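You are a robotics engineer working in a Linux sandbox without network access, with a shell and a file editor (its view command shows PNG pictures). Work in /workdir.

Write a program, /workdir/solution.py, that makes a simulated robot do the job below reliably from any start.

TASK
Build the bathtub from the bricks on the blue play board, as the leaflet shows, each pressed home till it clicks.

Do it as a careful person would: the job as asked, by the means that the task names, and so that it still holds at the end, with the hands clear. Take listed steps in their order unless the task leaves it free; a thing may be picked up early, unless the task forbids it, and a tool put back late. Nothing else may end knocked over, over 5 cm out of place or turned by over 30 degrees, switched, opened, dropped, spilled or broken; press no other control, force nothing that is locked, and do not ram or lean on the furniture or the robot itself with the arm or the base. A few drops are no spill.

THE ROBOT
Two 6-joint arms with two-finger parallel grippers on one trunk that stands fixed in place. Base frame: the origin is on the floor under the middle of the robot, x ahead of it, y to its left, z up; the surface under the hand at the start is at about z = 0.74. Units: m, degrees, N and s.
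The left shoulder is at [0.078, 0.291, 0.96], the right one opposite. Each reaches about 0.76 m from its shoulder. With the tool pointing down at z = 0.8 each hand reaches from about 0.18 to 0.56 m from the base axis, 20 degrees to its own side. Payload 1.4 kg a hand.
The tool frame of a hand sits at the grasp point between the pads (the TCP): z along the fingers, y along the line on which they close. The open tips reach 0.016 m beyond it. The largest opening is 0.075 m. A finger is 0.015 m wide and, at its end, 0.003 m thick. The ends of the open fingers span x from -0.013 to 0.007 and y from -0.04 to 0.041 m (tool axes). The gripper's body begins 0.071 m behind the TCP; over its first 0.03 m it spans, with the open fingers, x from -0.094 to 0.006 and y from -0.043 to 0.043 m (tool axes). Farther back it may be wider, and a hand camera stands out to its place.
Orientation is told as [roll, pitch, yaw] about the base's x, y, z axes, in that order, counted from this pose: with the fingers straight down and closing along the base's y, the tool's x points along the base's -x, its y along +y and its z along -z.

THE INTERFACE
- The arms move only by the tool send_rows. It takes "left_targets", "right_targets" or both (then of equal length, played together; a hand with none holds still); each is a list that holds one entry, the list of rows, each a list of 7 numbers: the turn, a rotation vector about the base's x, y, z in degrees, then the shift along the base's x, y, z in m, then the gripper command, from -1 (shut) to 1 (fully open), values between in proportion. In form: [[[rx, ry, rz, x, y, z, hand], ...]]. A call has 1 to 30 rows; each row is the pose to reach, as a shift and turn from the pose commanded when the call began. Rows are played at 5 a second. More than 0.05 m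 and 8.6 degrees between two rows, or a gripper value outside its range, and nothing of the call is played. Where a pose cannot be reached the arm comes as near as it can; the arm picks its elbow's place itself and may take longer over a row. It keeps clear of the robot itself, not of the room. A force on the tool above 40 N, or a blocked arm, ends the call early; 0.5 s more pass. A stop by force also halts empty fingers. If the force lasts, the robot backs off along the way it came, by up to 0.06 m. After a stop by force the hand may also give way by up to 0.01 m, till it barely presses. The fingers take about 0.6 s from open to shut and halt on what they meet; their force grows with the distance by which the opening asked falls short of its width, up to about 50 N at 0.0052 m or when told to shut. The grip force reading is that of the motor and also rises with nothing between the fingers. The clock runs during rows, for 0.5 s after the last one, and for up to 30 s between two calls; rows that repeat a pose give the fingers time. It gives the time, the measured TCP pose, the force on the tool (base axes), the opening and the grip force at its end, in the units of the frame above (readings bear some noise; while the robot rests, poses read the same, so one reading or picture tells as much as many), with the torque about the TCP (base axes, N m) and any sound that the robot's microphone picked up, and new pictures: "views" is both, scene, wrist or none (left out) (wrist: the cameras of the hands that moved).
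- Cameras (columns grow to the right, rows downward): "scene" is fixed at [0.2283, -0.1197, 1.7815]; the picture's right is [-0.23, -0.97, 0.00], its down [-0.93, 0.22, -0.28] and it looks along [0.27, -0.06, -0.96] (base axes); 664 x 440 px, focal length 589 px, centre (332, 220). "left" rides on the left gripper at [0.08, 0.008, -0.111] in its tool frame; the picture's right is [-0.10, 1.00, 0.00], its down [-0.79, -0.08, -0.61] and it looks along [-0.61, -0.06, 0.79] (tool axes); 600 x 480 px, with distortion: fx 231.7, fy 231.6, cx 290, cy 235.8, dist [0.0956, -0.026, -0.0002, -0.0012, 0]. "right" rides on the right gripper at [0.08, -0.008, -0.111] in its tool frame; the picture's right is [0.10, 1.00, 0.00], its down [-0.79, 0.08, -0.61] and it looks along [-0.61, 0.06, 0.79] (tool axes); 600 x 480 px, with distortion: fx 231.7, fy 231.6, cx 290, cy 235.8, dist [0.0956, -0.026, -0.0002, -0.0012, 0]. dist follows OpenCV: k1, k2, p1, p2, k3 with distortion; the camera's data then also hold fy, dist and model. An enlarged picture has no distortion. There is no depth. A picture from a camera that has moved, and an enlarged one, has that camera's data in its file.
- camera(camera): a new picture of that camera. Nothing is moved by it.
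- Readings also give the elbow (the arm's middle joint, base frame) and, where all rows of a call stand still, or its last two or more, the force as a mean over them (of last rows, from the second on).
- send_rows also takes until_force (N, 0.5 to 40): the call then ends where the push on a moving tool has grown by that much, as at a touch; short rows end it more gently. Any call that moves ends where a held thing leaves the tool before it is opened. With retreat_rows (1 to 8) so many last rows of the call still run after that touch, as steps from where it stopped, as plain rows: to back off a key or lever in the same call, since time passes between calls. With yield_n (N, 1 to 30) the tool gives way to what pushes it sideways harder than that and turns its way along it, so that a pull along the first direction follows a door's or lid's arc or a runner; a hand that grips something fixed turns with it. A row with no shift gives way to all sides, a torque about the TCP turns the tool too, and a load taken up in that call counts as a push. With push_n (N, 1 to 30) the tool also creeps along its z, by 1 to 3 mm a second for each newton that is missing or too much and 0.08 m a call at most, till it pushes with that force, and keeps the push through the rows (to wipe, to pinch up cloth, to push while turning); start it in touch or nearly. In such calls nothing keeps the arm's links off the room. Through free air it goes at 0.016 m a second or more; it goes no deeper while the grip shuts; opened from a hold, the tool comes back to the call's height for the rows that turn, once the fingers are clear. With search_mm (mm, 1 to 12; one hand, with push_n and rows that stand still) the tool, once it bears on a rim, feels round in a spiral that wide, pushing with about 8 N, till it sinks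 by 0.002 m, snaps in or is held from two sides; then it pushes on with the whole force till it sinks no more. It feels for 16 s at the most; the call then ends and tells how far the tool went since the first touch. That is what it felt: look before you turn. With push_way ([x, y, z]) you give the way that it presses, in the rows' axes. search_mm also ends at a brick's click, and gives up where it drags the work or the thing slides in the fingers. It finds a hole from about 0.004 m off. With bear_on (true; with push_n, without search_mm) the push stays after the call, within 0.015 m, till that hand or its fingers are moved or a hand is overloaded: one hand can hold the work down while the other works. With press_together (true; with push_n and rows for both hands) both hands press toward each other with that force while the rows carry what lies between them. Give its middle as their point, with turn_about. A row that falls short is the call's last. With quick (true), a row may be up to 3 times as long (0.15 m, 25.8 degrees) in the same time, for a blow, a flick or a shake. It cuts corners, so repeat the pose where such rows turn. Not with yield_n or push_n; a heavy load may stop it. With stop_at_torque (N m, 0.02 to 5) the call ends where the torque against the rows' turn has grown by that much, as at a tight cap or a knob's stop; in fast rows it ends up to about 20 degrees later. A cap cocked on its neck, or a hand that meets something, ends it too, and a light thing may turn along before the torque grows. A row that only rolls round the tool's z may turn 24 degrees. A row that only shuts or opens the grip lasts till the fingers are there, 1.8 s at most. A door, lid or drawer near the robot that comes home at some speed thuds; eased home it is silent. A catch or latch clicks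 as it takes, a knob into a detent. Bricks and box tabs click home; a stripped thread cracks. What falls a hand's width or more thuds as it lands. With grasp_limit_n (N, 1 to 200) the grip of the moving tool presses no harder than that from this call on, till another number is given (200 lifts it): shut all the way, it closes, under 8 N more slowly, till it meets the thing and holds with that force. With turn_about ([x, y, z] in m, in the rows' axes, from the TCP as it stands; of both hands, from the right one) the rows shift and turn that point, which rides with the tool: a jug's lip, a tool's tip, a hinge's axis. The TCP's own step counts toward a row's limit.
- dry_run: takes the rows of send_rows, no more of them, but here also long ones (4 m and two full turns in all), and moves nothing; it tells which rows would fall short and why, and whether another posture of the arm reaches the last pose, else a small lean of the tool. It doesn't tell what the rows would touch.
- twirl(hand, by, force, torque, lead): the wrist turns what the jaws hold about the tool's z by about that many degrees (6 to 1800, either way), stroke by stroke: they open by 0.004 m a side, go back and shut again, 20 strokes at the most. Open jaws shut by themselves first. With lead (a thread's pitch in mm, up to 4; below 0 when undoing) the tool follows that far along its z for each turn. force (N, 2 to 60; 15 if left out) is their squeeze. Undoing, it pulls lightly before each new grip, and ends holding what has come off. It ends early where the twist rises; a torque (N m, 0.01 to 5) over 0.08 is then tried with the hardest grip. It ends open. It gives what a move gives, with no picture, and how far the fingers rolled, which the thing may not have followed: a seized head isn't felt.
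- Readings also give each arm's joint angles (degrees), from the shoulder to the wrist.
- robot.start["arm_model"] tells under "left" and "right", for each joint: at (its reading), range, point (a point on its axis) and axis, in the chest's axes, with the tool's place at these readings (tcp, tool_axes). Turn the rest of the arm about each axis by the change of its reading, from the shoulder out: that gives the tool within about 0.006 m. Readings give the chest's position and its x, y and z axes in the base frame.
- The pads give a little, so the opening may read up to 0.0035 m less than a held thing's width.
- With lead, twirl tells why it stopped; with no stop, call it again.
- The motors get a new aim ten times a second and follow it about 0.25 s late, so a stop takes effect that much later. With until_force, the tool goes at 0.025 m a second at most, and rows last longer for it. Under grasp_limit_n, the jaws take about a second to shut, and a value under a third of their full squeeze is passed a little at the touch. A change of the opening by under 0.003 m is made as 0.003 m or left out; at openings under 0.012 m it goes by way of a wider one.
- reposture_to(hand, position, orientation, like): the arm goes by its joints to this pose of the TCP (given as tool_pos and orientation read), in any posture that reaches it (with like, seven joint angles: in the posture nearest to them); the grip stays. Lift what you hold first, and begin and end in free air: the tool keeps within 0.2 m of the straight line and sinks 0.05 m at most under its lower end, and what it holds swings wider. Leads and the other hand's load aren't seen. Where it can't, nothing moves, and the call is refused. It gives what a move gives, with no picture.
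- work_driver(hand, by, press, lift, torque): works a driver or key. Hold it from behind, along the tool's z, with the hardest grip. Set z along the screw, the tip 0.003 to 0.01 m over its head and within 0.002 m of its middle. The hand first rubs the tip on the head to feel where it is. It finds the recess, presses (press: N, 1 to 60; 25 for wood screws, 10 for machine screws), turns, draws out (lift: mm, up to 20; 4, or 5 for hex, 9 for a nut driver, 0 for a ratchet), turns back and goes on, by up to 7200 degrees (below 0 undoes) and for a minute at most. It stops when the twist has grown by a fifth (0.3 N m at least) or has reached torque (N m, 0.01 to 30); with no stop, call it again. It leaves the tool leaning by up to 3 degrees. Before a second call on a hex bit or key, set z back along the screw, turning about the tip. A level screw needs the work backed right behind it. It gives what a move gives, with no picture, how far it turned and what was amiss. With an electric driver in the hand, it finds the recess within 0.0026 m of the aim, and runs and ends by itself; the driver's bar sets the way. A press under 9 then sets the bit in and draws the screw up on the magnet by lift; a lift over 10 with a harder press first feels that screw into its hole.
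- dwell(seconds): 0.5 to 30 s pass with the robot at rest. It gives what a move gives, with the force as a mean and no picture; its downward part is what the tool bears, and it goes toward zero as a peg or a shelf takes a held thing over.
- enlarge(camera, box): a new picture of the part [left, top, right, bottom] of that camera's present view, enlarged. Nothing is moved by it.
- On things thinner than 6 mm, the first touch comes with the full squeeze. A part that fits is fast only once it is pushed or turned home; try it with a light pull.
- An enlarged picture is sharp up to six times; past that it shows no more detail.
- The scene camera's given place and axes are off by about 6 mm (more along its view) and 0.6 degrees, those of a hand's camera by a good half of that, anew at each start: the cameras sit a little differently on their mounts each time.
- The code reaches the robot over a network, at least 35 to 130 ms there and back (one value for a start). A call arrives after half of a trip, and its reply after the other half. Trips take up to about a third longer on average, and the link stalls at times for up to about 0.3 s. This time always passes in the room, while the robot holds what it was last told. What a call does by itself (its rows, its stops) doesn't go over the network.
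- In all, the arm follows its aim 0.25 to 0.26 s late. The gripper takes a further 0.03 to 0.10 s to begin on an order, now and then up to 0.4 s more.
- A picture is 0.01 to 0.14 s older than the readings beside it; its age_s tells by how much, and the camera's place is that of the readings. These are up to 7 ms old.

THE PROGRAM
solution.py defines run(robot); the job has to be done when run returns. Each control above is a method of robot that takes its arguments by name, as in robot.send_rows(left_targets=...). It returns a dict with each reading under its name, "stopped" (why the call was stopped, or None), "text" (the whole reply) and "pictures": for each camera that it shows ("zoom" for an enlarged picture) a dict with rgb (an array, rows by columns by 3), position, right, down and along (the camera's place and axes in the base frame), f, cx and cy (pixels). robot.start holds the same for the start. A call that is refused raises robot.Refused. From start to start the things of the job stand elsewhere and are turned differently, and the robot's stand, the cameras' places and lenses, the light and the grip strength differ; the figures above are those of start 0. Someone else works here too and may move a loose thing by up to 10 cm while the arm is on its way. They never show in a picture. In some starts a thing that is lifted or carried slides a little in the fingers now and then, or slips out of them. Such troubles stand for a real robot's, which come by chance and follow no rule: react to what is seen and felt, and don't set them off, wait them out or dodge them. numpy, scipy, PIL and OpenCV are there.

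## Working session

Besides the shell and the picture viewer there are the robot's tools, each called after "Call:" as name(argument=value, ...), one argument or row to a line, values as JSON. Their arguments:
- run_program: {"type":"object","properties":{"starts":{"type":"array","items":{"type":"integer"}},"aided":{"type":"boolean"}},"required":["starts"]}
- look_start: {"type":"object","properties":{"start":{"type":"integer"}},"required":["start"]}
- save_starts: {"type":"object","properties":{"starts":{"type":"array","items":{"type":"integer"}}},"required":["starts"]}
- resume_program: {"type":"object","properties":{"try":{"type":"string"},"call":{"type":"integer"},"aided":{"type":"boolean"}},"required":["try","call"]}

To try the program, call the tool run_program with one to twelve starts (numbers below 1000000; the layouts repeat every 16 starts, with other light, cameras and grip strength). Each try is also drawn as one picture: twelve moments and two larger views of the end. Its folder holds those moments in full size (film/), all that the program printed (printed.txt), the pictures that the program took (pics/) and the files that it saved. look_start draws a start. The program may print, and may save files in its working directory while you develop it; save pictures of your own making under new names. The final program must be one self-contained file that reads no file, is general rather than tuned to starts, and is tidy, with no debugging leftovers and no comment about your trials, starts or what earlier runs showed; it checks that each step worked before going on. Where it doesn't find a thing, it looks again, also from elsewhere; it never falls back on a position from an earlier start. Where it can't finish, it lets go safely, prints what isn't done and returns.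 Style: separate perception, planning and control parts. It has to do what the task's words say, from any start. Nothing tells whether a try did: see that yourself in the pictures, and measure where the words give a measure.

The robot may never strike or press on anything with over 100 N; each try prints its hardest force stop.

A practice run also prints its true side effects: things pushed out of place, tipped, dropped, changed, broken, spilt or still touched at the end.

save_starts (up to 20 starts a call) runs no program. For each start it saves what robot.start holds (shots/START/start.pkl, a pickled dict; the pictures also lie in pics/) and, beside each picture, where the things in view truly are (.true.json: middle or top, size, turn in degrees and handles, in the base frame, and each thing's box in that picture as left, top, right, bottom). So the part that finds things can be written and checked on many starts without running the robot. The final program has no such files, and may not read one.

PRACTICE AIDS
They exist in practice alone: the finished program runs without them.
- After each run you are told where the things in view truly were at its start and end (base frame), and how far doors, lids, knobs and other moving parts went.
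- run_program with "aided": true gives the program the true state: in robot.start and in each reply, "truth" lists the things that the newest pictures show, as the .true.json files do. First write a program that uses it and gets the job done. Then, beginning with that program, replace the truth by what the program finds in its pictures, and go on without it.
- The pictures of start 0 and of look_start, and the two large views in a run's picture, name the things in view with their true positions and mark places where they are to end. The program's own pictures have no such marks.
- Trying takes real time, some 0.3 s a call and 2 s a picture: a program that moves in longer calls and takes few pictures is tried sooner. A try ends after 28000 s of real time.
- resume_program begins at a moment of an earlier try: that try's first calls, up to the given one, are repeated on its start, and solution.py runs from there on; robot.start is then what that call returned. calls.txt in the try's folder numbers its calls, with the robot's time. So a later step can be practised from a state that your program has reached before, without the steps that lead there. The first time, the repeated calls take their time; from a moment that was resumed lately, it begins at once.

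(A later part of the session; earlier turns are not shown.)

```bash
cd /workdir/dev; cat g3_survey.py | tail -n +401
```

```text
    soft = cv2.blur(table.astype(np.float32) - blue, (15, 15))
    outward = unit(np.c_[cv2.Sobel(soft, -1, 1, 0)[rows, columns], cv2.Sobel(soft, -1, 0, 1)[rows, columns]])
    return np.c_[on_level(view, np.c_[columns, rows], BOARD)[:, :2], outward @ view.camera[:2, :2].T]


def find_board(rims):
    """The board from points of its rim. Bricks may hide its long edges near the ends, so the short edges count too."""
    rim, lines, along = np.vstack(rims), [], []
    for side in (-1, 1):
        points = rim[side * rim[:, 2] > 0.95]
        if len(points) < 200:
            return None
        line = np.array([0, np.median(points[:, 0])])
        for width in (25, 10):
            near = points[np.abs(points[:, 0] - np.polyval(line, points[:, 1])) < width]
            line = np.polyfit(near[:, 1], near[:, 0], 1)
        lines.append(line)
        along.extend(near[:, 1])
    x, y, _, outward = rim.T
    ends, between = [], (x > np.polyval(lines[0], y)) & (x < np.polyval(lines[1], y))
    for side, end in zip((-1, 1), np.percentile(along, (0.5, 99.5))):
        edge = y[between & (side * outward > 0.95) & (np.abs(y - end - 60 * side) < 80)]
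        ends.append(np.median(edge) if len(edge) > 100 else end)
    return Board(*lines, tuple(ends))


def track(picture, model, place, reach, prior, screens=(), turns=(0,)):
    """Find a model within reach (mm) of a pose in the camera's frame, also turned about the room's upright."""
    centre, upright = apply(place, model.centre), picture.camera[2, :3]
    pixels = reach * picture.f / centre[2]
    step = 2 if pixels < 40 else 4
    guesses = []
    for angle in turns:
        guess = shift(*centre) @ spin(upright, angle) @ shift(*-centre) @ place
        rows = visible_edges(picture, model, guess, screens)
        rows = rows[::1 + len(rows) // 700]
        table = slide(picture, rows, guess, pixels, step, np.where(rows[:, 6] == OUTLINE, 2.0, 1.0))
        guesses += [(value, moved_in_view(picture, model, guess, offset))
                    for value, offset in peaks(table, 3, step)]
    guesses.sort(key=lambda guess: -guess[0])
    best = None
    for _, guess in guesses[:5]:
        fit = refine(picture, model, guess, (10, 7, 5, 4, 3, 2, 2), screens, (guess, prior[1]))
        if best is None or fit.score > best.score:
            best = fit
        if best.score > 0.8 or reach < 7 and best.score > 0.6:
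            break
    return best_of_neighbours(picture, model, best, prior, screens)


def best_of_neighbours(picture, model, fit, prior, screens):
    """Studs repeat, so a fit may be whole studs off: move it by a stud while that fits better."""
    kind = model.members[0][0]
    moves = [sign * PITCH * axis for axis, studs in ((X, kind.studs_x), (Y, kind.studs_y)) if studs > 1
             for sign in (-1, 1)]
    while fit.score > 0.35 and fit.weakest < 0.8 * fit.score:
        places = [fit.place @ shift(*move) for move in moves]
        others = [refine(picture, model, place, (4, 2), screens, (place, prior[1])) for place in places]
        better = max(others, key=lambda other: other.score, default=fit)
        if better.score < fit.score + 0.015:
            break
        fit = refine(picture, model, better.place, (3, 2), screens, (better.place, prior[1]))
    return fit


def find_near(picture, part, reach, others, least_edges=12):
    """The part as it is seen near its known place, or None; others are the (model, pose) pairs that may hide it.

    In a wide search it may also be nearer or farther than was thought."""
    back = inverse(picture.camera)
    centre = apply(back @ part.place, part.model.centre)
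    if centre[2] < 40:
        return None
    turns = (0, -4, 4) if reach > 10 and part.kind.studs_x > 2 else (0,)
    screens, fits = [(model, back @ place) for model, place in others], []
    for farther in (0, -7, 7, -14, 14) if reach > 10 else (0,):
        place, tilt = shift(*farther * unit(centre)) @ back @ part.place, 1.5 if part.level and not farther else 4
        prior = belief(place, back[:3, :3], (15, 15, 4), (tilt, tilt, 6))
        fits.append(track(picture, part.model, place, reach, prior, screens, turns))
        if fits[-1].score > 0.74:
            break
    fit = max(fits, key=lambda option: max(option.score, 0.68))
    found = replace(part, place=picture.camera @ fit.place)
    show(picture, fit, 'sight')
    log(' fit', part.kind, '%.2f/%.2f' % (fit.score, fit.weakest), len(fit.rows), '' if part.kind == BASE or has_colour(picture, found) else 'NOCOLOUR')
    if fit.score < (0.6 if reach > 10 else 0.5) or len(fit.rows) < least_edges:
        return None
    return found if part.kind == BASE or fit.weakest > 0.3 and (reach < 10 or has_colour(picture, found)) else None


def intrudes(part, others):
    """Whether a brick lies within the others, given as (model, pose): then it is only their edges that it fits."""
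    inner = np.vstack([part.kind.studs + (x, y, z)
                       for x, y, z in product((-4, 4), (-4, 4), np.arange(3, part.kind.height - 1, 3))])
    return any((model.distance(apply(inverse(place) @ part.place, inner)) == 0).mean() > 0.08
               for model, place in others)


def unexplained(picture, kind, others):
    """The picture without the areas of another colour than a kind's, and the edges that the others account for."""
    foreign = cv2.medianBlur((~like_colour(picture.smooth, kind)).astype(np.uint8), 9)
    back, blocked = inverse(picture.camera), picture.blocked | cv2.erode(foreign, np.ones((15, 15), np.uint8))
    for model, place in others:
        fit = track(picture, model, back @ place, 12, belief(back @ place, back[:3, :3], (10, 10, 4), (2, 2, 4)))
        if fit.score > 0.55:
            shown = np.minimum(fit.support, np.convolve(fit.support, np.ones(7) / 7, "same")) > 0.6
            for pixel in picture.project(apply(fit.place, fit.rows[shown, :3])):
                cv2.circle(blocked, pixel.round().astype(int).tolist(), 5, 1, -1)
    return picture.masked(blocked)


def extent(picture, place, rows):
    """How many small cells of the picture these edge rows run through; edges seen end on count for little."""
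    return len(np.unique(picture.project(apply(place, rows[:, :3])) // 6, axis=0))


@cache
def aspects(kind):
    """The ways in which a brick may be turned toward an eye over it, each with some of the edges that then show."""
    model, result = model_of(kind), []
    for polar in range(0, 181, 20):
        count = max(1, round(kind.symmetry * np.sin(np.radians(polar)) / 20))
        for azimuth in np.arange(count) * kind.symmetry / count:
            rotation = turn(polar * X) @ turn(azimuth * Z)
            rows = model.seen_from(model.centre + 170 * rotation[2])
            rows = rows[np.isin(rows[:, 6], (OUTLINE, STUD_RIM))]
            result.append((pose(rotation) @ shift(*-model.centre), rows[::1 + len(rows) // 100]))
    return result


def rough_places(picture, kind, distances):
    """Poses in the camera's frame, in all attitudes and at these distances, that suit the picture's edges best."""
    ray, guesses = unit(picture.ray(picture.size / 2)), []
    for distance, (aspect, rows) in product(distances, aspects(kind)):
        facing = pose(turn_onto(Z, ray) @ turn(180 * X), distance * ray)
        places = [facing @ spin(Z, angle) @ aspect for angle in np.arange(0, 360, min(15, 270 / kind.half[0]))]
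        options = [(*peaks(slide(picture, rows, place, 240, 8), 1, 8)[0], place) for place in places]
        guesses += sorted(options, key=lambda option: -option[0])[:3]
    return [pose(turn_onto(ray, picture.ray(picture.size / 2 + pixels))) @ place
            for _, pixels, place in sorted(guesses, key=lambda guess: -guess[0])[:150]]


def find_tumbled(picture, part, others, depths):
    """The brick anywhere in the picture, in whatever attitude it has come to rest, or None.

    The depths tell how much farther from the camera than its known place it may be."""
    model, rest, back = part.model, unexplained(picture, part.kind, others), inverse(picture.camera)

    def fitted(place):
        prior = belief(place, np.eye(3), (8, 8, 8), (10, 10, 10), apply(place, model.centre))
        fit = refine(rest, model, place, (14, 10, 7, 5, 4, 3, 2, 2), prior=prior)
        shown, facing = fit.rows[fit.support > 0.4], model.seen_from(inverse(fit.place)[:3, 3])
        brick = replace(part, place=picture.camera @ fit.place, level=False, lost=False, evidence=0.0)
        if fit.score > 0.45 and has_colour(picture, brick, 0.85) and not intrudes(brick, others):
            brick.evidence = extent(picture, fit.place, shown) / extent(picture, fit.place, facing)
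            if brick.evidence > 0.45: log(' tumbled %.2f/%.2f ev %.2f' % (fit.score, fit.weakest, brick.evidence), brick.middle, 'tilt %.0f' % brick.tilt, show(rest, fit, 'tumbled'))
        return brick

    distances = norm(part.middle - picture.camera[:3, 3]) + np.array(depths)
    bricks = sorted(map(fitted, rough_places(rest, part.kind, distances)), key=lambda brick: -brick.evidence)[:4]
    for brick, axis, angle in product(list(bricks), (X, Y, Z), (-50, -25, -12, 12, 25, 50)):
        bricks.append(fitted(back @ brick.place @ shift(*model.centre) @ spin(axis, angle) @ shift(*-model.centre)))
    best = max(bricks, key=lambda brick: brick.evidence)
    return best if best.evidence > 0.64 else None


@dataclass
class Held:
    """A part in the fingers: the tool's pose in the part's frame, as last seen and as first gripped."""

    part: Part
    grasp: object
    hold: np.ndarray
    anchor: np.ndarray
    perched: bool = False


def find_in_fingers(picture, tool, opening, held, spreads, others):
    """The tool's pose in the held part's frame, or None; tool is its pose in the camera's frame.

    A picture tells little of a small brick's distance and lean. But the pads keep it square, and as a rule
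    where they took it, within these spreads along the tool's axes."""
    model = held.part.model.facing(apply(held.anchor, inverse(tool)[:3, 3] * [1, 0, 1]))
    screens = [(other, inverse(picture.camera) @ place) for other, place in others]
    screens.append((Fingers(picture, tool, opening), tool))
    picture, place = picture.masked(0 * picture.blocked), tool @ inverse(held.hold)
    gripped = belief(tool @ inverse(held.anchor), tool[:3, :3], spreads, (0.2, 0.8, 0.2), apply(tool, 12 * Z))
    fit = refine(picture, model, place, (8, 6, 4, 3, 2, 2), screens, gripped)
    if fit.score < 0.8:
        free = track(picture, model, place, 10, belief(place, tool[:3, :3], (3, 1, 3), (1, 5, 1)), screens)
        again = refine(picture, model, free.place, (4, 3, 2, 2), screens, gripped)
        log('  free %.2f again %.2f first %.2f' % (free.score, again.score, fit.score))
        fit = max((fit, 0.0), (again, 0.02), (free, 0.15), key=lambda entry: entry[0].score - entry[1])[0]
    show(picture, fit, 'held')
    log(' held %.2f/%.2f' % (fit.score, fit.weakest), 'slid', difference(inverse(tool) @ fit.place, inverse(held.anchor)), 'w %.1f' % opening)
    return inverse(fit.place) @ tool if fit.score > 0.52 else None


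def height_on_tub(picture, step, tub):
    """How high a step's brick stands over its place, if it is seen squarely there; the tub's model is without it."""
    seat, model = inverse(picture.camera) @ tub.place @ step.place, model_of(step.kind)
    screens = [(tub.model, inverse(picture.camera) @ tub.place)]
    prior = belief(seat @ shift(0, 0, 2), seat[:3, :3], (0.04, 0.04, 4), (0.5, 1, 0.2))
    fits = [refine(picture, model, seat @ shift(0, 0, height), (6, 4, 3, 2), screens, prior) for height in (0, 2, 4)]
    fit = max(fits, key=lambda option: option.score)
    height = apply(inverse(seat), fit.place[:3, 3])[2]
    show(picture, fit, 'seated')
    log(' seated %.2f height %.2f' % (fit.score, height), len(fit.rows))
    return height if fit.score > 0.68 and -2 < height < 6 else None


@cache
def walls(step):
    """The bricks right beside a step's place, as (direction in the base's frame, height over the place)."""
    model, built = model_of(step.kind), tub_model(LEAFLET.index(step))
    rim = apply(step.place, model.edges[model.edges[:, 2] == 0, :3])
    found = []
    for direction in (X, -X, Y, -Y):
        heights = [height for height in (PLATE, 2 * PLATE, BRICK)
                   if built.distance(rim + 2 * direction + (height - 1) * Z).min() == 0]
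        found += [(direction, max(heights))] if heights else []
    return found


@cache
def footing(step):
    """The studs that a step's brick goes onto, in the frame of its place."""
    studs = np.vstack([apply(inverse(step.place) @ place, kind.studs + kind.height * Z)
                       for kind, place in tub_model(LEAFLET.index(step)).members])
    return studs[(np.abs(studs) < [*step.kind.half[:2], 1]).all(1)]


class Reading:
    """Where a brick is seen from its place. Its distance from the camera is less sure than its direction."""

    def __init__(self, step, tub, place, eye):
        seat = tub @ step.place
        self.place, self.error = place, difference(place, seat)
        self.error[5] *= step.kind.symmetry > 1
        sight = apply(place, step.kind.height * Z) - eye
        self.slope = sight[:2] / -sight[2]
        self.walls = [(tub[:2, :3] @ direction, height) for direction, height in walls(step)]
        studs = footing(step) @ seat[:3, :3].T
        self.middle = seat[:3, 3] + studs.mean(0)
        self.lean = float(-np.cross(np.radians(self.error[3:]), studs)[:, 2].min())
        self.twist = float(np.radians(abs(self.error[5])) * np.linalg.norm(studs, axis=1).max())
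        self.height = self.error[2]
        self.centred_height = self.height + self.error[:2] @ self.slope / (self.slope @ self.slope)
        self.across = norm(self.aside(self.centred_height))

    def aside(self, height):
        """How far the brick is to the side of its place, if it truly is this high over it."""
        return self.error[:2] + (self.height - height) * self.slope

    @property
    def level(self):
        """The height of what is most likely to bear the brick: its studs or a brick beside it."""
        levels = [STUD_HEIGHT]
        for direction, height in self.walls:
            levels += [level for level, overlap in ((height, 0.2), (height + STUD_HEIGHT, 3.0))
                       if self.aside(level + self.lean) @ direction + self.twist > overlap]
        return min(levels, key=lambda level: abs(self.height - self.lean - 0.4 - level))

    @property
    def clearance(self):
        """How high the brick seems to hang over that level."""
        return self.height - self.lean - 0.4 - self.level

    @property
    def miss(self):
        """The error (x, y, z, yaw) that a hop has to mend."""
        height = self.height - 0.4 if self.clearance > 4.5 else self.level + self.lean
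        return np.r_[self.aside(height), 0, self.error[5] * (self.twist > 0.12)]

    def on_studs(self, leeway=0.0):
        """Whether the brick sits so squarely on its studs that they may have entered it."""
        highest = min([7.5] + [height - 0.8 for _, height in self.walls]) if self.centred_height > 2.4 - leeway else 3
        misfits = (self.across - 0.6, self.twist - 0.5, self.centred_height - self.lean - 4.5, self.height - highest)
        return max(misfits) < leeway

    @property
    def astray(self):
        return self.lean > 0.9 or norm(self.error[3:5]) > 3 or norm(self.error[:2]) > (4.5 if self.height < 2.5 else 9)

    def is_like(self, other):
        return norm(self.aside(STUD_HEIGHT) - other.aside(STUD_HEIGHT)) < 0.15

    def is_home(self, tolerance):
        return max(self.centred_height + self.lean, self.across, self.height / 2) < tolerance
```

```bash
cd /workdir/dev; cat g5_arm.py; cat x_dev.py; cat /tmp/r.py /tmp/e.py /tmp/e1.py; cat mk.sh strip.py
```

```text
# =============================================================================
# Control: one arm with its gripper and its camera
# =============================================================================

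FRICTION = np.array([0.24, 0.84, 0.52, 0.38, 0.4, 0.34])
STIFFNESS = np.array([80.0, 80.0, 80.0, 10.0, 10.0, 10.0])
TRIMMING = [1, 3, 4, 5]
SPRING_BACK = 2.5


class Setback(Exception):
    """A step did not go as planned, and the table has to be looked at again."""


class Stopped(Setback):
    """The robot ended a move by itself, as it does when something holds the tool back."""


class Arm:
    """Moves by joint angles, allowing for friction and for the error of its readings."""

    def __init__(self, robot, side):
        start = robot.start
        self.robot, self.side, self.reply = robot, side, start
        self.kinematics = Kinematics(start["arm_model"][side], 1000 * np.array(start["chest position"]))
        self.commanded, self.opening = read_pose(start, side), WIDEST
        self.lens = {key: value for key, value in start["pictures"][side].items() if key != "rgb"}
        self.tool_in_camera = inverse(Picture.read(start["pictures"][side]).camera) @ self.commanded
        self.error, self.friction = np.zeros(6), FRICTION.copy()
        self.slack, self.trimmed, self.lift = np.array([0.8 * FRICTION] * 2), np.zeros(6), 1.0
        self.slack[:, 1] = 1.2, 0.7
        self.clicks, self.pops, self.adrift, self.calibrated = 0, 0, True, False

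    @property
    def angles(self):
        return np.delete(self.reply[self.side + "_joint angles"], 2)

    @property
    def width(self):
        return 1000 * self.reply[self.side + "_gripper_width"]

    @property
    def pose(self):
        return self.pose_at(self.angles)

    @property
    def camera(self):
        return self.pose @ inverse(self.tool_in_camera)

    def _error_at(self, tool):
        return (self.error.reshape(2, 3) @ turn(self.kinematics.bearing(tool) * Z).T).ravel()

    def pose_at(self, angles):
        read = self.kinematics.forward(angles)
        return nudged(read, self._error_at(read))

    def angles_for(self, tool):
        return self.kinematics.solve(nudged(tool, -self._error_at(tool)))[0]

    def margin(self, tool):
        return self.kinematics.margin(nudged(tool, -self._error_at(tool)))

    def correct(self, tool):
        """Take this as the true pose of the tool."""
        read = self.kinematics.forward(self.angles)
        self.error = (difference(tool, read).reshape(2, 3) @ turn(self.kinematics.bearing(read) * Z)).ravel()

    def send(self, commands, opening=None):
        """Play joint commands, a row each, with more rows in between where a step is too long."""
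        self.opening = self.opening if opening is None else min(opening, WIDEST)
        poses = [self.commanded]
        for command in commands:
            last, goal = poses[-1], self.kinematics.attainable(command)
            step = difference(goal, last)
            count = int(max(norm(step[:3]) / 48, norm(step[3:]) / 8.2)) + 1
            poses += [blend(last, goal, (i + 1) / count) for i in range(count)]
        for start in range(1, len(poses), 30):
            batch = poses[start:start + 30]
            steps = [difference(p, self.commanded) for p in batch]
            rows = [[*step[3:].tolist(), *(step[:3] / 1000).tolist(), 2 * self.opening / WIDEST - 1] for step in steps]
            self.reply = self.robot.send_rows(**{self.side + "_targets": [rows]})
            self.clicks += str(self.reply.get("heard")).count("click")
            self.pops += str(self.reply.get("heard")).count("pop")
            if self.reply.get('heard') or 'held' in str(self.reply['stopped']): log('  HEARD', self.reply.get('heard'), self.reply['stopped'])
            self.commanded = batch[-1]
            self.adrift |= "out of reach" in self.reply["text"]
            if "out of reach" in self.reply["text"]: log('  OUT OF REACH')
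            if self.reply["stopped"]:
                self.commanded, self.adrift = read_pose(self.reply, self.side), True
                raise Stopped(f"the {self.side} arm {self.reply['stopped'].split(';')[0]}")

    def anchor(self):
        """Rows count from the last command, which any stop leaves unsure: give the present pose outright."""
        if self.adrift:
            here = self.reply
            try:
                self.reply = self.robot.reposture_to(
                    hand=self.side, position=here[self.side + "_tool_pos"],
                    orientation=here[self.side + "_orientation"], like=here[self.side + "_joint angles"])
            except self.robot.Refused:
                return
            self.commanded, self.adrift = read_pose(here, self.side), False

    def follow(self, path, opening=None, free=True):
        """Run through joint angles. In free air, learn the joints' friction; else a stop just means a touch."""
        steps = np.diff([self.angles, *path], axis=0)
        commands, way = [], np.zeros(6)
        for angles, step in zip(path, steps):
            way = np.where(np.abs(step) > 0.03, np.sign(step), way)
            commands.append(angles + self.friction * way)
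        if not free:
            return self.push(commands + commands[-1:], opening)
        self.send(commands + commands[-1:], opening)
        if not self.adrift and path[-1][2] > 45:
            short = np.clip(path[-1] - self.angles, -0.5, 0.5) * (np.abs(steps[-3:].sum(0)) > 0.8)
            self.friction = np.clip(self.friction + 0.1 * way * short, 0.6 * FRICTION, 1.6 * FRICTION)

    def push(self, commands, opening=None):
        """Play commands against something that bears the tool; after a stop, the arm springs back a little."""
        try:
            self.send(commands, opening)
        except Stopped as e:
            log('  push stopped', str(e)[30:90])
            self.commanded = shift(0, 0, -SPRING_BACK) @ self.commanded
            self.rest(rows=1)

    def glide(self, *goals, pace=12.0, opening=None, free=True):
        """Move the tool along straight lines, by pace millimetres a row."""
        path, last = [], self.pose
        for goal in goals:
            path += [self.angles_for(p) for p in straight(last, goal, pace)]
            last = goal
        self.follow(path, opening, free)

    def rest(self, opening=None, rows=2):
        """Stop pushing, and then set the fingers."""
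        self.send([self.angles] * rows, opening)

    def lower(self, goal, depth=25):
        """Go down to a pose and on, by so much at most, till something bears the tool."""
        last = np.inf
        for extra in range(4, depth, 6):
            self.glide(shift(0, 0, -extra) @ goal, pace=7, free=False)
            height = self.pose[2, 3]
            if height > goal[2, 3] - extra + 7 or height > last - 2.5:
                break
            last = height
        self.rest(rows=1)

    def trim(self, point, error, again, landing):
        """Mend a small error (x, y, z, yaw) at a point by kicks that overcome the joints' friction.

        With landing, the tool hops: the shoulder lifts it a little and sets it down again.
        With again, the error is what the last trim left, and the kicks are tuned by it."""
        angles, tool = self.angles, self.pose
        local = shift(*apply(inverse(tool), point))
        effects = np.array([difference(self.pose_at(angles + step) @ local, tool @ local)[[0, 1, 2, 5]]
                            for step in np.eye(6)[TRIMMING]]).T
        change = np.zeros(6)
        change[TRIMMING] = np.linalg.solve(effects, -np.asarray(error))
        if again:
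            self._tune(change, landing)
        drop, change[1] = change[1], change[1] * (not landing)
        way = np.sign(change) * (np.abs(change) > 0.05)
        self.trimmed = change * np.abs(way)
        kick = angles + way * (self.slack[(way > 0) * 1, range(6)] + np.minimum(np.abs(change), 0.6)) + self.trimmed
        hold, shoulder = angles + self.trimmed, np.eye(6)[1]
        if landing:
            up, down = -(self.friction[1] + self.lift) * shoulder, (self.friction[1] + max(drop, 0)) * shoulder
            self.push([angles + up, kick + up, kick + up, hold + down, hold + down + 0.6 * shoulder])
        else:
            self.push([kick, kick, hold])

    def _tune(self, left, landing):
        way = np.sign(self.trimmed)
        if landing and np.abs(left - self.trimmed)[3:5].max() < 0.035:
            self.lift = min(self.lift + 0.2, 2.5)
            return
        self.lift -= 0.03 * landing
        for joint in np.flatnonzero(way):
            index = int(way[joint] > 0), joint
            self.slack[index] = np.clip(self.slack[index] + np.clip(0.6 * way[joint] * left[joint], -0.15, 0.15),
                                        0, 2.5 * FRICTION[joint])

    def press(self, point, force, righting=(0, 0, 0)):
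        """Press straight down through a point for a moment, while the tool turns about it by righting."""
        angles, tool, pivot = self.angles, self.pose, shift(*point)
        change = self.angles_for(pivot @ pose(turn(righting)) @ inverse(pivot) @ tool) - self.angles_for(tool)
        change += self.friction * np.clip(change / 0.2, -1, 1) * [1, 0, 0, 0, 1, 1]
        bend = np.degrees(self.kinematics.torques(angles, point, -force * Z) / STIFFNESS)
        self.push([angles + change + share * bend for share in (0.3, 0.6, 0.85, 1, 1, 1, 0.5, 0.05)])
        log('press', force, 'right', np.array(righting), 'dq', self.angles - angles, self.reply.get('heard'))

    def picture(self, points, border=0.0):
        """An enlarged picture that shows these points of the room and a border around them, the gripper masked."""
        camera = self.camera
        points = apply(inverse(camera), np.vstack([points + border * way for way in (X, -X, Y, -Y)]))
        flat = np.clip(points[:, :2] / np.maximum(points[:, 2:], 20), -1.3, 1.3)
        square = (flat ** 2).sum(1, keepdims=True)
        k1, k2 = self.lens["dist"][:2]
        pixels = self.lens["f"] * flat * (1 + k1 * square + k2 * square ** 2) + [self.lens["cx"], self.lens["cy"]]
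        size = np.array(self.robot.start["pictures"][self.side]["rgb"].shape[1::-1])
        half = np.minimum(size / 2, size / 2 * max(1 / 6, (np.ptp(pixels, axis=0) / size).max()))
        middle = np.clip((pixels.min(0) + pixels.max(0)) / 2, half, size - half)
        box = np.r_[middle - half, middle + half].round().astype(int).tolist()
        picture = Picture.read(self.robot.enlarge(camera=self.side, box=box)["pictures"]["zoom"])
        picture.camera = camera
        picture.blocked = gripper_mask(picture, self.tool_in_camera, self.width)
        return picture

    def calibrate(self):
        """Find out how the camera sits on the gripper, from the look of the fingers."""
        shots = []
        for opening in (WIDEST, 22.0):
            self.rest(opening)
            picture = self.picture(apply(self.pose, list(product((-25, 15), (-62, 62), (-35, 25)))))
            picture.blocked[:] = 0
            shots.append((picture, self.width))
        score, tool = locate_fingers(shots, self.tool_in_camera)
        if score > 0.5:
            self.tool_in_camera, self.calibrated = tool, True

    def top_view(self):
        """The table under the camera as seen from straight above."""
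        foot = self.camera[:3, 3] * [1, 1, 0] + STUD_LEVEL * Z
        frame = pose(turn(self.kinematics.bearing(self.pose) * Z), foot)
        tiles = [self.picture(apply(frame, list(product(outward, across, [0]))))
                 for outward in ((-125, 90), (80, 295)) for across in ((-185, 5), (-5, 185))]
        return top_view(tiles, self.camera)


# ---- development helpers ----
import pickle, builtins, os, time, sys, traceback
np.set_printoptions(suppress=True, linewidth=220, precision=2)
_out = open('out.txt', 'a', buffering=1)
def print(*a):
    builtins.print(*a, file=_out)
T0 = time.time()
class Rec:
    def __init__(s, robot): s.robot = robot; s.start = s.start0 = robot.start; s.log = []; s.Refused = robot.Refused; s.calls = 0
    def __getattr__(s, n):
        def f(**kw):
            r = getattr(s.robot, n)(**kw); s.calls += 1
            s.log.append((n, kw, {k: v for k, v in r.items() if k not in ('pictures', 'truth')})); return r
        return f
rec = Rec
log = print
_n = [0]
def show(picture, fit, tag):
    img = picture.rgb.copy(); img[picture.blocked > 0] = img[picture.blocked > 0] * 0.7
    px = picture.project(apply(fit.place, fit.rows[:, :3]))
    for p, s in zip(px, fit.support): cv2.circle(img, tuple((np.clip(p, -99, 999) * 16).round().astype(int).tolist()), 9, (255, 255, 0) if s > .4 else (255, 0, 0), -1, cv2.LINE_AA, 4)
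    _n[0] += 1; cv2.imwrite('d%03d_%s.jpg' % (_n[0], tag), img[..., ::-1]); _out.write('[%d]' % _n[0])
def keep(view, found):
    _n[0] += 1; pickle.dump(dict(rgb=view.rgb, f=view.f, centre=view.centre, camera=view.camera, blocked=view.blocked), open('v%03d.pkl' % _n[0], 'wb'))
    print('[%d] view' % _n[0], ' '.join('%s%d:%d' % (p.kind.colour[:2], len(p.kind.studs), 100 * p.evidence) for p in found))
def dump(b):
    pickle.dump(b.right.robot.log, open('log.pkl', 'wb')); return 'END rt %.0f' % (time.time() - T0)
def freeze(b):
    robot = b.right.robot
    if time.time() - T0 > CAP or os.path.exists('/tmp/stop') or os.path.exists('stop'): raise Defeat('of the time cap')
    if b.scene.tub is None: return ''
    def part(p): return dict(kind=KINDS.index(p.kind), place=p.place, evidence=p.evidence, level=p.level, lost=p.lost, view=id(p.view) if p.view is not None else None)
    def arm(a): return {k: (v if k != 'reply' else {x: y for x, y in v.items() if x not in ('pictures', 'arm_model')}) for k, v in a.__dict__.items() if k not in ('robot', 'kinematics')}
    d = dict(arms=[arm(a) for a in b.arms], board=b.scene.board.__dict__, loose=[part(p) for p in b.scene.loose], tub=part(b.scene.tub), built=b.scene.built,
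             fastened=b.fastened, active=b.active.side, moved=b.planner.sitings[0])
    if not os.path.exists('start.pkl'): pickle.dump(robot.start0, open('start.pkl', 'wb'))
    pickle.dump(d, open('s%04d.pkl' % robot.calls, 'wb')); return ''
def thaw(robot, path):
    d = pickle.load(open(path, 'rb')); robot.start = robot.start0 = pickle.load(open(os.path.dirname(path) + '/start.pkl', 'rb')); b = Builder(robot); views = {None: None}
    for a, s in zip(b.arms, d['arms']): a.__dict__.update(s)
    b.active = b.right if d['active'] == 'right' else b.left; b.planner.sitings[0] = d['moved']
    def part(p): k = KINDS[p['kind']]; return Part(k, p['place'], tub_model(d['built']) if k == BASE else model_of(k), p['evidence'], p['level'], False, views.setdefault(p['view'], object()), p['lost'])
    b.scene.__dict__.update(board=Board(**d['board']), loose=[part(p) for p in d['loose']], tub=part(d['tub']), built=d['built'])
    b.fastened = d.get('fastened', d['built'])
    if 'fastened' not in d: b.right.clicks = d['built']; b.left.clicks = 0
    robot.calls = int(path[-8:-4]); return b
CAP = 9000
def run(robot):
    robot = rec(robot)
    b = thaw(robot, '/workdir/runs/036_start82/s0496.pkl')
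    b.recover = lambda f=b.recover, n=[0]: (n.append(1), f() if len(n) > 2 else None)
    b.scene.add_brick = lambda f=b.scene.add_brick: (f(), open('stop','w') if b.scene.built >= 12 else None)[0]
    try:
        try: b.build()
        except Defeat as d: print('DEFEAT', d)
        b.withdraw(); b.report(); log(dump(b))
    except Exception: log('CRASH', traceback.format_exc()[-1200:])
_run = run
def run(robot):
    try: _run(robot)
    except Exception: log('CRASH', traceback.format_exc()[-1200:])
CAP = 14000
#!/bin/bash
cd /workdir/dev; cat g0_geom.py g0b_bricks.py g1_vision.py g3_survey.py g2_kin.py g4_plan.py g5_arm.py $(ls g6_*.py 2>/dev/null) "$@" > /workdir/solution.py; python -m py_compile /workdir/solution.py
import re
src=''.join(open(f'/workdir/dev/{n}.py').read() for n in ('g0_geom','g0b_bricks','g1_vision','g3_survey','g2_kin','g4_plan','g5_arm','g6_build'))
out=[]
for l in src.split('\n'):
    t=l.strip()
    if re.match(r'(log|show|keep)\(',t) or t=='robot = rec(robot)' or (t.startswith('if ') and ': log(' in t): continue
    out.append(l.replace('except Stopped as e:','except Stopped:'))
src='\n'.join(out)
compile(src,'final','exec')
open('/workdir/dev/final.py','w').write(src)
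for i,l in enumerate(out,1):
    if len(l)>120: print('LONG',i,len(l),l.strip()[:60])
    if re.search(r'\b(log|show|keep|freeze|dump|T0|time)\b[(.]',l) and 'np.log' not in l: print('DEV',i,l)
print(len(out),'lines')
```

```bash
cd /workdir/dev; cat g4_plan.py
```

```text
def straight(start, goal, pace):
    """Poses on the straight way to the goal, at most pace millimetres apart."""
    step = difference(goal, start)
    count = int(max(norm(step[:3]), 5 * norm(step[3:])) / pace) + 1
    return [blend(start, goal, (i + 1) / count) for i in range(count)]


def swing(arm, start, goal):
    """Joint angles from start to goal, easing in and out."""
    step = difference(arm.pose_at(goal), arm.pose_at(start))
    count = int(max(norm(step[:3]) / 32, norm(step[3:]) / 5.5, np.abs(goal - start).max() / 7)) + 2
    shares = np.arange(1, count + 1) / count
    return [start + (goal - start) * (0.6 * share + 0.2 * (1 - np.cos(np.pi * share))) for share in shares]


LOOKOUTS = {"left": (-14, -36), "right": (20, -4, -28)}


def lookout(arm, bearing, distance):
    """A pose high over the table from which the hand's camera looks nearly straight down."""
    side = 90 if arm.side == "right" else -90
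    return shift(*arm.kinematics.foot) @ spin(Z, bearing) @ pose(
        turn(side * Z) @ turn(22 * Y) @ POINTING_DOWN, (distance, 0, TABLE + 215))


def lookout_over(arms, point):
    """The arm and the pose that give the best view of a point."""
    arm = min(arms, key=lambda option: max(norm(point[:2] - option.kinematics.foot), 600))
    way = point[:2] - arm.kinematics.foot
    return arm, lookout(arm, heading(way) + (13 if arm.side == "right" else -13), np.clip(norm(way) - 60, 300, 385))


def lookouts(arms, offset, distance):
    """Arms and poses whose views cover the board."""
    return [(arm, lookout(arm, bearing + offset, distance)) for arm in arms[::-1] for bearing in LOOKOUTS[arm.side]]


def resting(arm):
    """A pose out of the other arm's way."""
    return shift(*arm.kinematics.foot) @ spin(Z, -25 if arm.side == "right" else 20) @ pose(
        POINTING_DOWN, (270, 0, TABLE + 190))


def pad_points(heights, spacing):
    """Points (x, z) spread over a finger's inner face, and the finger's thickness there."""
    points = []
    for z in heights:
        back = finger_back(z)
        thickness = np.interp(z, *np.array([FINGER_ROOT, FINGER_KINK, FINGER_TIP_OUTER]).T[:0:-1])
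        points += [(x, thickness, z) for x in np.linspace(back, 6.2, int((6.2 - back) / spacing) + 2)]
    return np.array(points)


PAD = pad_points(np.arange(TIP, -8, -0.75), 0.75) * [1, 0, 1]
FINGER = np.vstack([pad_points((16, 13, 10, 6, 2), 4), pad_points((-4, -11, -18, -26, -38, -50, -62), 9)])
HOUSING = np.array([*product(np.linspace(-92, 4, 7), np.linspace(-48, 48, 7), [-73]),
                    *product((66, 80, 94), (-20, 0, 20), (-97, -125)),
                    *product((-45, 0, 40), (-40, 0, 40), [-125])])


def gripper_points(opening):
    """Points on the gripper's skin in the tool's frame, and the extra room that each one needs."""
    fingers = np.vstack([on_finger(FINGER * [1, face, 1], opening, side) for face in (0, 1) for side in (-1, 1)])
    points = np.vstack([fingers, HOUSING])
    return points, np.clip(-points[:, 2] / 12, 0, 7)


@dataclass
class Scene:
    """What is known of the table: the board, the loose bricks, and the base with what is built on it."""

    board: Board = None
    loose: list = field(default_factory=list)
    tub: Part = None
    built: int = 0

    @property
    def parts(self):
        return self.loose + [self.tub] * (self.tub is not None)

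    def without(self, part):
        return replace(self, loose=[p for p in self.loose if p is not part], tub=None if self.tub is part else self.tub)

    def known(self, kind):
        return [part for part in self.parts if part.kind == kind and not part.lost]

    @property
    def needed(self):
        return [BASE] + [step.kind for step in LEAFLET[self.built:]]

    @property
    def missing(self):
        """The kinds of which fewer are surely known than the rest of the leaflet needs."""
        return [kind for kind in KINDS if sum(part.sure for part in self.known(kind)) < self.needed.count(kind)]

    def add_brick(self):
        self.built += 1
        self.tub.model = tub_model(self.built)

    def relocate(self, part, place):
        """Give a part its newly seen place. A small shift holds for all that were surveyed in the same view."""
        moved = replace(part, place=place).middle - part.middle
        for other in self.without(part).loose:
            if other.view is part.view is not None and part is not self.tub and norm(moved) < 14:
                other.place = shift(*moved[:2]) @ other.place
        part.place, part.lost = place, False

    def take_in(self, views):
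        """Take in top views with their upright parts, and search them for toppled bricks that are still missing."""
        for view, parts in views:
            self.merge(view, [grounded(view, part, self.board) for part in parts])
        for view, _ in views:
            for kind in self.missing:
                if kind != BASE:
                    others = [part for part in self.parts if part.sure]
                    self.merge(view, find_toppled(view, kind, others, self.board))

    def merge(self, view, seen):
        """Replace what was known of the area that a view covers by what is seen there."""
        back = inverse(view.camera)
        kept = []
        for part in self.parts:
            if part.fresh or not view.usable(view.project(apply(back @ part.place, part.kind.corners)), 12).all():
                kept.append(part)
            elif not any(part.kind == other.kind and part.overlaps(other) for other in seen):
                kept += find_again(view, part)
        needed, self.loose, self.tub = self.needed, [], None
        for part in without_doubles(kept + seen):
            if part.kind in needed:
                needed.remove(part.kind)
                if part.kind == BASE:
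                    self.tub = part
                else:
                    self.loose.append(part)

    def gap(self, points, room=0.0):
        """The least distance of the points from any part, less the room that they need."""
        least, room = 40.0, np.broadcast_to(room, len(points))
        for part in self.parts:
            local = apply(inverse(part.place), points)
            near = ((local > part.model.low - least) & (local < part.model.high + least)).all(1)
            if near.any():
                least = min(least, (part.model.distance(local[near]) - room[near]).min())
        return least

    def admits(self, tool, opening, gap, caution=1.0):
        """Whether the gripper is clear of the parts, of the ground and of what stands behind the board."""
        points, room = gripper_points(opening)
        points = apply(tool, points)
        behind = points[:, 0] - np.polyval(self.board.back, points[:, 1]) - 0.2 * (points[:, 2] - TABLE)
        above = points[:, 2] - caution * room - self.board.ground(points - [3, 0, 0])
        return (behind + room).max() < 35 and above.min() > -1.5 and self.gap(points, room) >= gap


@dataclass(frozen=True, eq=False)
class Grasp:
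    """The tool's pose in a brick's frame before and after the fingers shut, and how wide they are."""

    hold: np.ndarray
    shut: np.ndarray
    width: float
    opening: float
    by_studs: bool
    lands: bool
    cost: float


def grips(kind, up, closing):
    """Ways to pinch a brick along one of its axes: (width, offset, tip height, by the studs, cost)."""
    size, height = 2 * abs(kind.half @ closing), 2 * abs(kind.half @ up)
    if size < 66 and not (closing[2] and kind.round):
        heights = (0.0,) if height < 10 else (9.0, 13.0, 4.0) if up[2] > 0 else (2.5,)
        yield from ((size, 0.0, tip, False, i + 4 * (size > 60)) for i, tip in enumerate(heights))
    count = round(size / PITCH)
    if not closing[2] and up[2] >= 0 and (count > 4 or count > 2 and kind.height == PLATE):
        for start, span in product(range(1, count), (4, 2, 1)):
            if start + span < count and (span > 1 or count == 3):
                offset = (start + span / 2 - count / 2) * PITCH
                yield ((span - 1) * PITCH + 2 * STUD_RADIUS, offset, kind.height if up[2] else 2.0, True,
                       10 + 2 * (span < 4) + 0.3 * abs(offset))


@cache
def grasps(kind, up, leaning):
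    """Grasps of a brick whose own axis up points upward, the best first; leaning allows a slanted tool."""
    up, result = np.array(up), []
    middle, height = kind.height / 2 * Z, 2 * abs(kind.half @ up)
    ground = middle @ up - height / 2 - STUD_HEIGHT * (up[2] < 0)
    spread = range(0, 360, 15) if kind.round and up[2] and leaning else range(0, 360, 90)
    for closing in (turn(up * angle) @ np.roll(np.abs(up), 1) for angle in spread):
        along, square = np.cross(up, closing), closing.round() if not kind.round or not up[2] else X
        if up[2] <= 0 and square[2]:
            continue
        length = abs(kind.half @ np.cross(up, square))
        for width, offset, tip, by_studs, price in grips(kind, up, square):
            rolls = (0, -8, 8, -15, 15, -22, 22) if leaning and up[2] > 0 and height > 10 and not by_studs else (0,)
            for pitch, roll in product(range(-40, 36, 5) if leaning else (0,), rolls):
                axes = np.c_[along, closing, -up] @ turn(pitch * Y) @ turn(roll * X)
                pad = PAD @ axes.T
                depth = pad @ up - (pad @ up).min()
                touching = pad[depth < (STUD_HEIGHT if by_studs and up[2] else min(height - tip, 12))]
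                slant = np.radians(abs(roll))
                opening = width + 3.7 if by_studs else min(WIDEST, width + 12 + height * np.sin(slant))
                if roll and tip + (opening + width) / 2 * np.sin(slant) > height - 3.5:
                    continue
                rise = ground + tip - (pad @ up).min() + opening / 2 * np.sin(slant)
                if by_studs and not up[2]:
                    shifts = [(kind.height - middle[2] - touching[:, 2].min()) * along[2] + (touching @ along).mean()]
                elif by_studs:
                    rows = np.unique((kind.studs @ along).round())
                    shifts = list(rows) if abs(pitch) > 5 or len(rows) == 1 else list(rows[1:] - PITCH / 2)
                else:
                    shifts = [s for s in (0, -4.2, 4.2, -14, 14, -24, 24, -36, 36) if abs(s) < length - 2]
                for slip in shifts:
                    position = (middle - up * (middle @ up) + offset * closing + rise * up
                                + (slip - (touching @ along).mean()) * along)
                    cost = price + 0.5 * abs(pitch) + 1.2 * abs(roll) + 0.4 * abs(slip)
                    upright = pose(axes @ turn(-roll * X), position)
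                    hold = pose(axes, position + (upright[:3, 2] - axes[:, 2]) @ closing * closing * (TIP - 6))
                    result.append(Grasp(hold, upright, width, opening, by_studs,
                                        tip == 0 or by_studs and up[2] > 0, cost))
    return sorted(result, key=lambda grasp: grasp.cost)


@cache
def tub_grasps(built):
    """Grasps of a base with bricks on it: by the studs along its rim."""
    upper, clear = Scene(tub=Part(BASE, pose(), Model(tub_model(built).members[1:]))), []
    for grasp in grasps(BASE, tuple(Z), True):
        if (np.abs(grasp.hold[:2, 3]) > BASE.half[:2] - 13).any():
            points, room = gripper_points(grasp.opening)
            clear += [grasp] * bool(upper.gap(apply(grasp.hold, points), room) > 1)
    return clear


def backed_off(tool, distance):
    return tool @ shift(0, 0, -distance)


def workable(arm, scene, tool, opening, gap, reserve=4, caution=1.0):
    """Whether the arm can come to this pose along the tool's axis and lift something from it."""
    return (all(arm.margin(p) > reserve for p in (tool, shift(0, 0, 14) @ tool, backed_off(tool, 40)))
            and all(scene.admits(backed_off(tool, distance), opening, gap, caution) for distance in (0, 12, 26, 40)))


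def neighbours(scene, part, grasp):
    """The parts that the gripper comes close to when it takes a part."""
    points = apply(part.place @ grasp.hold, gripper_points(grasp.opening)[0])
    return [other for other in scene.without(part).parts if not other.lost and Scene(loose=[other]).gap(points) < 20]


def widest_opening(arm, scene, part, grasp):
    """How far to open the fingers around a part; None if the grasp does not suit the part's place."""
    tool, options = part.place @ grasp.hold, [(grasp.opening, 0.5)]
    if not grasp.by_studs and grasp.opening < grasp.width + 13:
        options = [(min(grasp.width + extra, WIDEST), 5) for extra in (24, 17)] + options
    return first(opening for opening, gap in options if workable(arm, scene.without(part), tool, opening, gap, 0.5))


def turned(kind):
    """The turns about its upright that leave a brick as it was."""
    return [spin(Z, angle) for angle in range(0, 360, max(kind.symmetry, 15))]


def release_opening(grasp):
    return grasp.opening if grasp.by_studs else grasp.width + 3.5


@cache
def building_grasps(step):
    """Grasps, in the frame of the step's place, that leave the fingers room among the bricks set before."""
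    options = []
    for grasp in grasps(step.kind, tuple(Z), False):
        tool, gap = step.place @ grasp.hold, finger_room(step, grasp.hold, grasp)
        if gap > 1.0:
            options.append((grasp.cost + angle_between(tool[:3, 0], -Y) / 12 + 3 * max(0, 2.5 - gap), grasp))
    options.sort(key=lambda option: option[0])
    return [grasp for cost, grasp in options if cost < options[0][0] + 6]


def finger_room(step, hold, grasp):
    """How near the fingers come to the bricks set before, when they hold a brick like this."""
    built = Scene(tub=Part(BASE, pose(), tub_model(LEAFLET.index(step))))
    return min(built.gap(apply(step.place @ hold, gripper_points(opening)[0]))
               for opening in (grasp.width - 1, release_opening(grasp)))


@cache
def tamping_poses(step, built):
    """Poses in the base's frame in which the shut fingertips rest on a step's brick, right over its footing."""
    tub, studs = Scene(tub=Part(BASE, pose(), tub_model(built))), footing(step)
    top = step.place @ shift(*studs.mean(0) + (step.kind.height + STUD_HEIGHT) * Z)
    yaws = [yaw for yaw in range(0, 360, 90) if np.ptp(studs @ turn(yaw * Z), axis=0) @ (X - Y) > -1]
    for offset, roll in ((1.5, 0), (-1.5, 0), (1.5, 10), (1.5, -10)):
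        poses = [top @ pose(turn(yaw * Z) @ POINTING_DOWN @ turn(roll * X)) @ shift(offset, 0, -TIP) for yaw in yaws]
        poses = [tool for tool in poses if tub.gap(apply(backed_off(tool, 4), gripper_points(0)[0])) > 2.5]
        if poses:
            break
    return poses


def plan_tamping(arm, scene, step):
    """The handiest of these poses that the arm reaches, or None."""
    poses = [tool for tool in tamping_poses(step, max(scene.built, LEAFLET.index(step) + 1))
             if min(arm.margin(backed_off(scene.tub.place @ tool, distance)) for distance in (0, 25)) > 0.5]
    return min(poses, key=lambda tool: angle_between(tool[:3, 0], -Y), default=None)


def attitudes(part, grasp, righting):
    """Orientations in which to set a held part down: as it lay, or a quarter turn nearer to upright."""
    up = up_axis(part.place)
    if up[2] > 0 or not righting:
        return [turn_onto(up, Z) if up[2] >= 0 else turn(180 * X)]
    closing, tool = grasp.shut[:3, 1], grasp.shut[:3, 2]
    new_up = -unit(tool - up * (tool @ up))
    if abs(tool @ up) > 0.85 or new_up[2] < 0.9 and up[2] == 0:
        return []
    axes = np.array([closing, np.cross(new_up, closing), new_up])
    return [axes @ turn(unit(np.cross(up, new_up)) * lean) for lean in (10, 15, 20)]


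def plan_set_down(arm, scene, part, grasp, spots, righting=True):
    """A pose over one of the spots in which the arm can set the held part down, well clear of the others."""
    others, is_base = scene.without(part), part.kind == BASE
    body = np.vstack([part.model.edges[::6, :3], part.model.corners])
    yaws = range(0, 360, 20) if not is_base else (-90,) if scene.built else (-90, 90)
    spots = [spot for spot in spots if norm(spot[:2] - arm.kinematics.foot) < 600]
    for spot, attitude in product(spots, attitudes(part, grasp, righting)):
        places = [set_on(pose(turn(yaw * Z) @ attitude), part.kind, spot) for yaw in yaws]
        places = [place for place in places if arm.kinematics.within_reach(place @ grasp.shut)]
        for place in sorted(places, key=lambda p: abs(arm.angles_for(p @ grasp.shut)[5]))[:4]:
            points = apply(place, body)
            flat = all((scene.board.ground(points + sway * X) == spot[2]).all() for sway in (-12, 12))
            if (flat or is_base) and others.gap(points) > (8 if is_base else 24) \
                    and workable(arm, others, place @ grasp.shut, grasp.opening, 8, caution=2.8):
                return place
    return None


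def spots_along(board, distances, near):
    """Spots in rows at these distances behind the board's front edge, the nearest first."""
    spots = [np.array([np.polyval(board.front, y) + distance, y, BOARD if distance > 0 else TABLE])
             for y in np.arange(*board.ends, 25) for distance in distances]
    return sorted(spots, key=lambda spot: norm(spot - near))


def parking_spots(builder, board, near):
    """Spots that the building arm reaches with its tool upright, those on the table before the board first."""
    spots = spots_along(board, (-60, -110), near) + spots_along(board, (-145, 40), near)
    return [spot for spot in spots if 250 < norm(spot[:2] - builder.kinematics.foot) < 430]


def reach_over(builder, site, built):
    """The building arm's least margin at the bricks that are still to be set on a tub at this pose."""
    return min(builder.margin(shift(0, 0, 15) @ site @ step.place @ building_grasps(step)[0].hold)
               for step in LEAFLET[built:])


def in_the_way(scene, site, gap=16):
    there = Scene(tub=Part(BASE, site, model_of(BASE)))
    return [part for part in scene.loose if there.gap(apply(part.place, part.model.edges[::4, :3])) < gap]


@dataclass
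class Move:
    """An arm takes a part, seen as lying at start, and sets it down at goal or, with no goal, builds it in."""

    arm: object
    part: Part
    grasp: Grasp
    start: np.ndarray
    goal: np.ndarray = None


class Planner:
    """Chooses the next move. The first arm builds; the other one fetches what lies out of its reach."""

    def __init__(self, arms, scene):
        self.arms, self.builder, self.scene = arms, arms[0], scene
        self.failures, self.sitings = [], Counter()

    def has_failed(self, arm, tool):
        """Whether the arm has failed twice with its tool in about this pose."""
        return sum(other is arm and (np.abs(pose_then - tool) < (0.2, 0.2, 0.2, 40)).all()
                   for other, pose_then in self.failures) >= 2

    def next_move(self):
        """The best move with a grasp that has not failed or, for want of one, with any grasp."""
        failures, move = self.failures, self.best_move()
        if move is None and failures:
            self.failures = []
            move = self.best_move()
            self.failures = failures if move is None else []
        return move

    def best_move(self):
        scene, step = self.scene, LEAFLET[self.scene.built]
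        if not self.is_well_placed(scene.tub):
            move = first(map(self.siting, self.sites()[:4]))
            if move is not None or scene.built == 0:
                return move
        bricks = sorted(scene.known(step.kind), key=lambda part: norm(part.middle - scene.tub.middle))
        return first(chain((self.parking(part, scene.tub.place) for part in self.shadowed()),
                           (self.direct(part, step) for part in bricks),
                           (self.parking(part, scene.tub.place) for part in bricks),
                           (self.freeing(part, scene.tub.place) for part in bricks)))

    def is_well_placed(self, tub):
        """Whether the base lies flat on the board, and the building arm reaches all of it with its tool upright."""
        board, built = self.scene.board, self.scene.built
        reach = reach_over(self.builder, tub.place, built)
        footprint = apply(tub.place, BASE.corners * [1, 0.5 if built else 0.7, 1])
        flat = tub.level and (board.ground(footprint) == BOARD).all()
        if built:
            return flat and reach > 1 or self.sitings[built] >= 3
        handy = reach > 9 and tub.middle[0] < np.polyval(board.front, tub.middle[1]) + 62
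        return flat and (handy or reach > 1 and self.sitings[built] > 0)

    def sites(self):
        """Poses for the base at the board's front edge, the emptiest and handiest first."""
        scene, options = self.scene, []
        for y in np.arange(scene.board.ends[0] + 90, scene.board.ends[1] - 90, 15):
            site = pose(turn(-90 * Z), (np.polyval(scene.board.front, y) + 50, y, BOARD))
            reach = reach_over(self.builder, site, 0)
            if reach > 6:
                distance = abs(y - scene.tub.middle[1]) / (40 if scene.built else 300)
                options.append((len(self.blocking(site)) - min(reach, 18) / 4 + distance, site))
        return [site for _, site in sorted(options, key=lambda option: option[0])]

    def blocking(self, site):
        """The bricks that lie at a site and, since a tub is slid there, on the way."""
        scene = self.scene
        halfway = in_the_way(scene, blend(scene.tub.place, site, 0.5), 4) if scene.built else []
        return list(dict.fromkeys(in_the_way(scene, site) + halfway))

    def siting(self, site):
        """The next move toward having the base at this site."""
        scene, tub, blocking = self.scene, self.scene.tub, self.blocking(site)
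        if blocking:
            return first(plan(part, site) for plan in (self.parking, self.freeing) for part in blocking)
        nearer = [spot for spot in spots_along(scene.board, (50, -70), site[:3, 3])
                  if not scene.built and norm(spot - site[:3, 3]) < norm(tub.middle - site[:3, 3]) - 40]
        return self.ferry(tub, [site[:3, 3]]) or self.ferry(tub, nearer) or self.freeing(tub, site)

    def shadowed(self):
        """Loose bricks that could not be picked up any more once the tub has grown beside them."""
        scene = self.scene
        for part in in_the_way(scene, scene.tub.place, 30):
            last = max(index for index, step in enumerate(LEAFLET) if step.kind == part.kind)
            later = replace(scene, loose=[part], tub=replace(scene.tub, model=tub_model(last)))
            if not part.lost and first(self.picks(later, part, True)) is None:
                yield part

    def direct(self, part, step):
        """The move by which the building arm takes a brick and sets it."""
        arm, others = self.builder, self.scene.without(part)
        for gap, grasp in product((5, 2.5, 1.2), building_grasps(step) if part.tilt < 30 else ()):
            if arm.margin(self.scene.tub.place @ step.place @ grasp.hold) > 0.5:
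                places = [part.place @ symmetry for symmetry in turned(part.kind)]
                for place in sorted(places, key=lambda p: abs(arm.angles_for(p @ grasp.hold)[5])):
                    tool = place @ grasp.hold
                    if not self.has_failed(arm, tool) and workable(arm, others, tool, grasp.opening, gap, 7):
                        return Move(arm, part, grasp, place)
        return None

    def parking(self, part, site):
        """A move to a parking spot away from the site; a toppled brick may need to be righted or moved first."""
        scene = replace(self.scene, loose=self.scene.loose + [Part(BASE, site, tub_model(len(LEAFLET)))])
        spots = parking_spots(self.builder, scene.board, (part.middle + site[:3, 3]) / 2)
        spots = [spot for spot in spots if norm(spot - part.middle) > 30]
        move = self.ferry(part, spots, scene)
        if move is None and up_axis(part.place)[2] <= 0:
            move = (self.ferry(part, spots_along(scene.board, (-60, -110), part.middle)[:16], scene)
                    or self.ferry(part, spots, scene, righting=False))
        return move

    def freeing(self, part, site):
        """A move that takes a neighbour away from a part that the fingers cannot get at."""
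        points = apply(part.place, part.model.edges[::4, :3])
        gaps = {other: Scene(loose=[other]).gap(points) for other in self.scene.without(part).loose if not other.lost}
        return first(self.parking(other, site) for other in sorted(gaps, key=gaps.get) if gaps[other] < 40)

    def ferry(self, part, spots, later=None, righting=True):
        """A move that brings a part to one of the spots; later is the scene that its new place has to suit."""
        for arm, grasp in self.picks(self.scene, part, righting):
            goal = plan_set_down(arm, later or self.scene, part, grasp, spots, righting)
            if goal is not None:
                return Move(arm, part, grasp, part.place, goal)
        return None

    def picks(self, scene, part, righting):
        """Ways to pick a part up at all, the best first, as (arm, grasp)."""
        distances = {arm: norm(arm.kinematics.foot - part.middle[:2]) for arm in self.arms}
        arms = [arm for arm in sorted(distances, key=distances.get) if distances[arm] < 720]
        up = up_axis(part.place)
        options = tub_grasps(scene.built) if part is scene.tub and scene.built else grasps(part.kind, tuple(up), True)
        options = [grasp for grasp in options if up[2] > 0 or attitudes(part, grasp, righting)]
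        others, offered = scene.without(part), Counter()
        for (gap, reserve), grasp, arm in product(((5, 18), (5, 5), (2, 5)), options, arms):
            tool = part.place @ grasp.hold
            if offered[arm] < 25 and not offered[arm, grasp] and arm.kinematics.within_reach(tool) \
                    and not self.has_failed(arm, tool) and workable(arm, others, tool, grasp.opening, gap, reserve):
                offered.update([arm, (arm, grasp)])
                yield arm, grasp


def raised(arm, tool, height):
    """The pose lifted to at least this height, and drawn in toward the arm as far as its reach asks."""
    tool = shift(0, 0, max(0.0, height - tool[2, 3])) @ tool
    inward = shift(*8 * unit(arm.kinematics.foot - tool[:2, 3]))
    for _ in range(25):
        if arm.margin(tool) > 2:
            break
        tool = inward @ tool
    return tool


def route(arm, scene, goal, opening, load=()):
    """Joint angles that lead clear of all parts, and those that lead on over them to the goal.

    The load holds points of a held part, in the tool's frame."""
    points = np.vstack([gripper_points(opening)[0], gripper_points(0)[0], *load])
    for height in (0, *range(int(BOARD) + 60, int(BOARD) + 220, 25)):
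        start, end = raised(arm, arm.pose, height), raised(arm, goal, height)
        across = swing(arm, arm.angles_for(start), arm.angles_for(end))
        swept = [apply(tool, points) for tool in (start, *map(arm.pose_at, across[1:-1]))]
        if all(p[:, 2].min() > BOARD + 10 and scene.gap(p) > 18 for p in swept):
            break
    up, down = [[arm.angles_for(p) for p in straight(a, b, 20)] * (norm(difference(a, b)) > 1)
                for a, b in ((arm.pose, start), (end, goal))]
    return up, across + down
```

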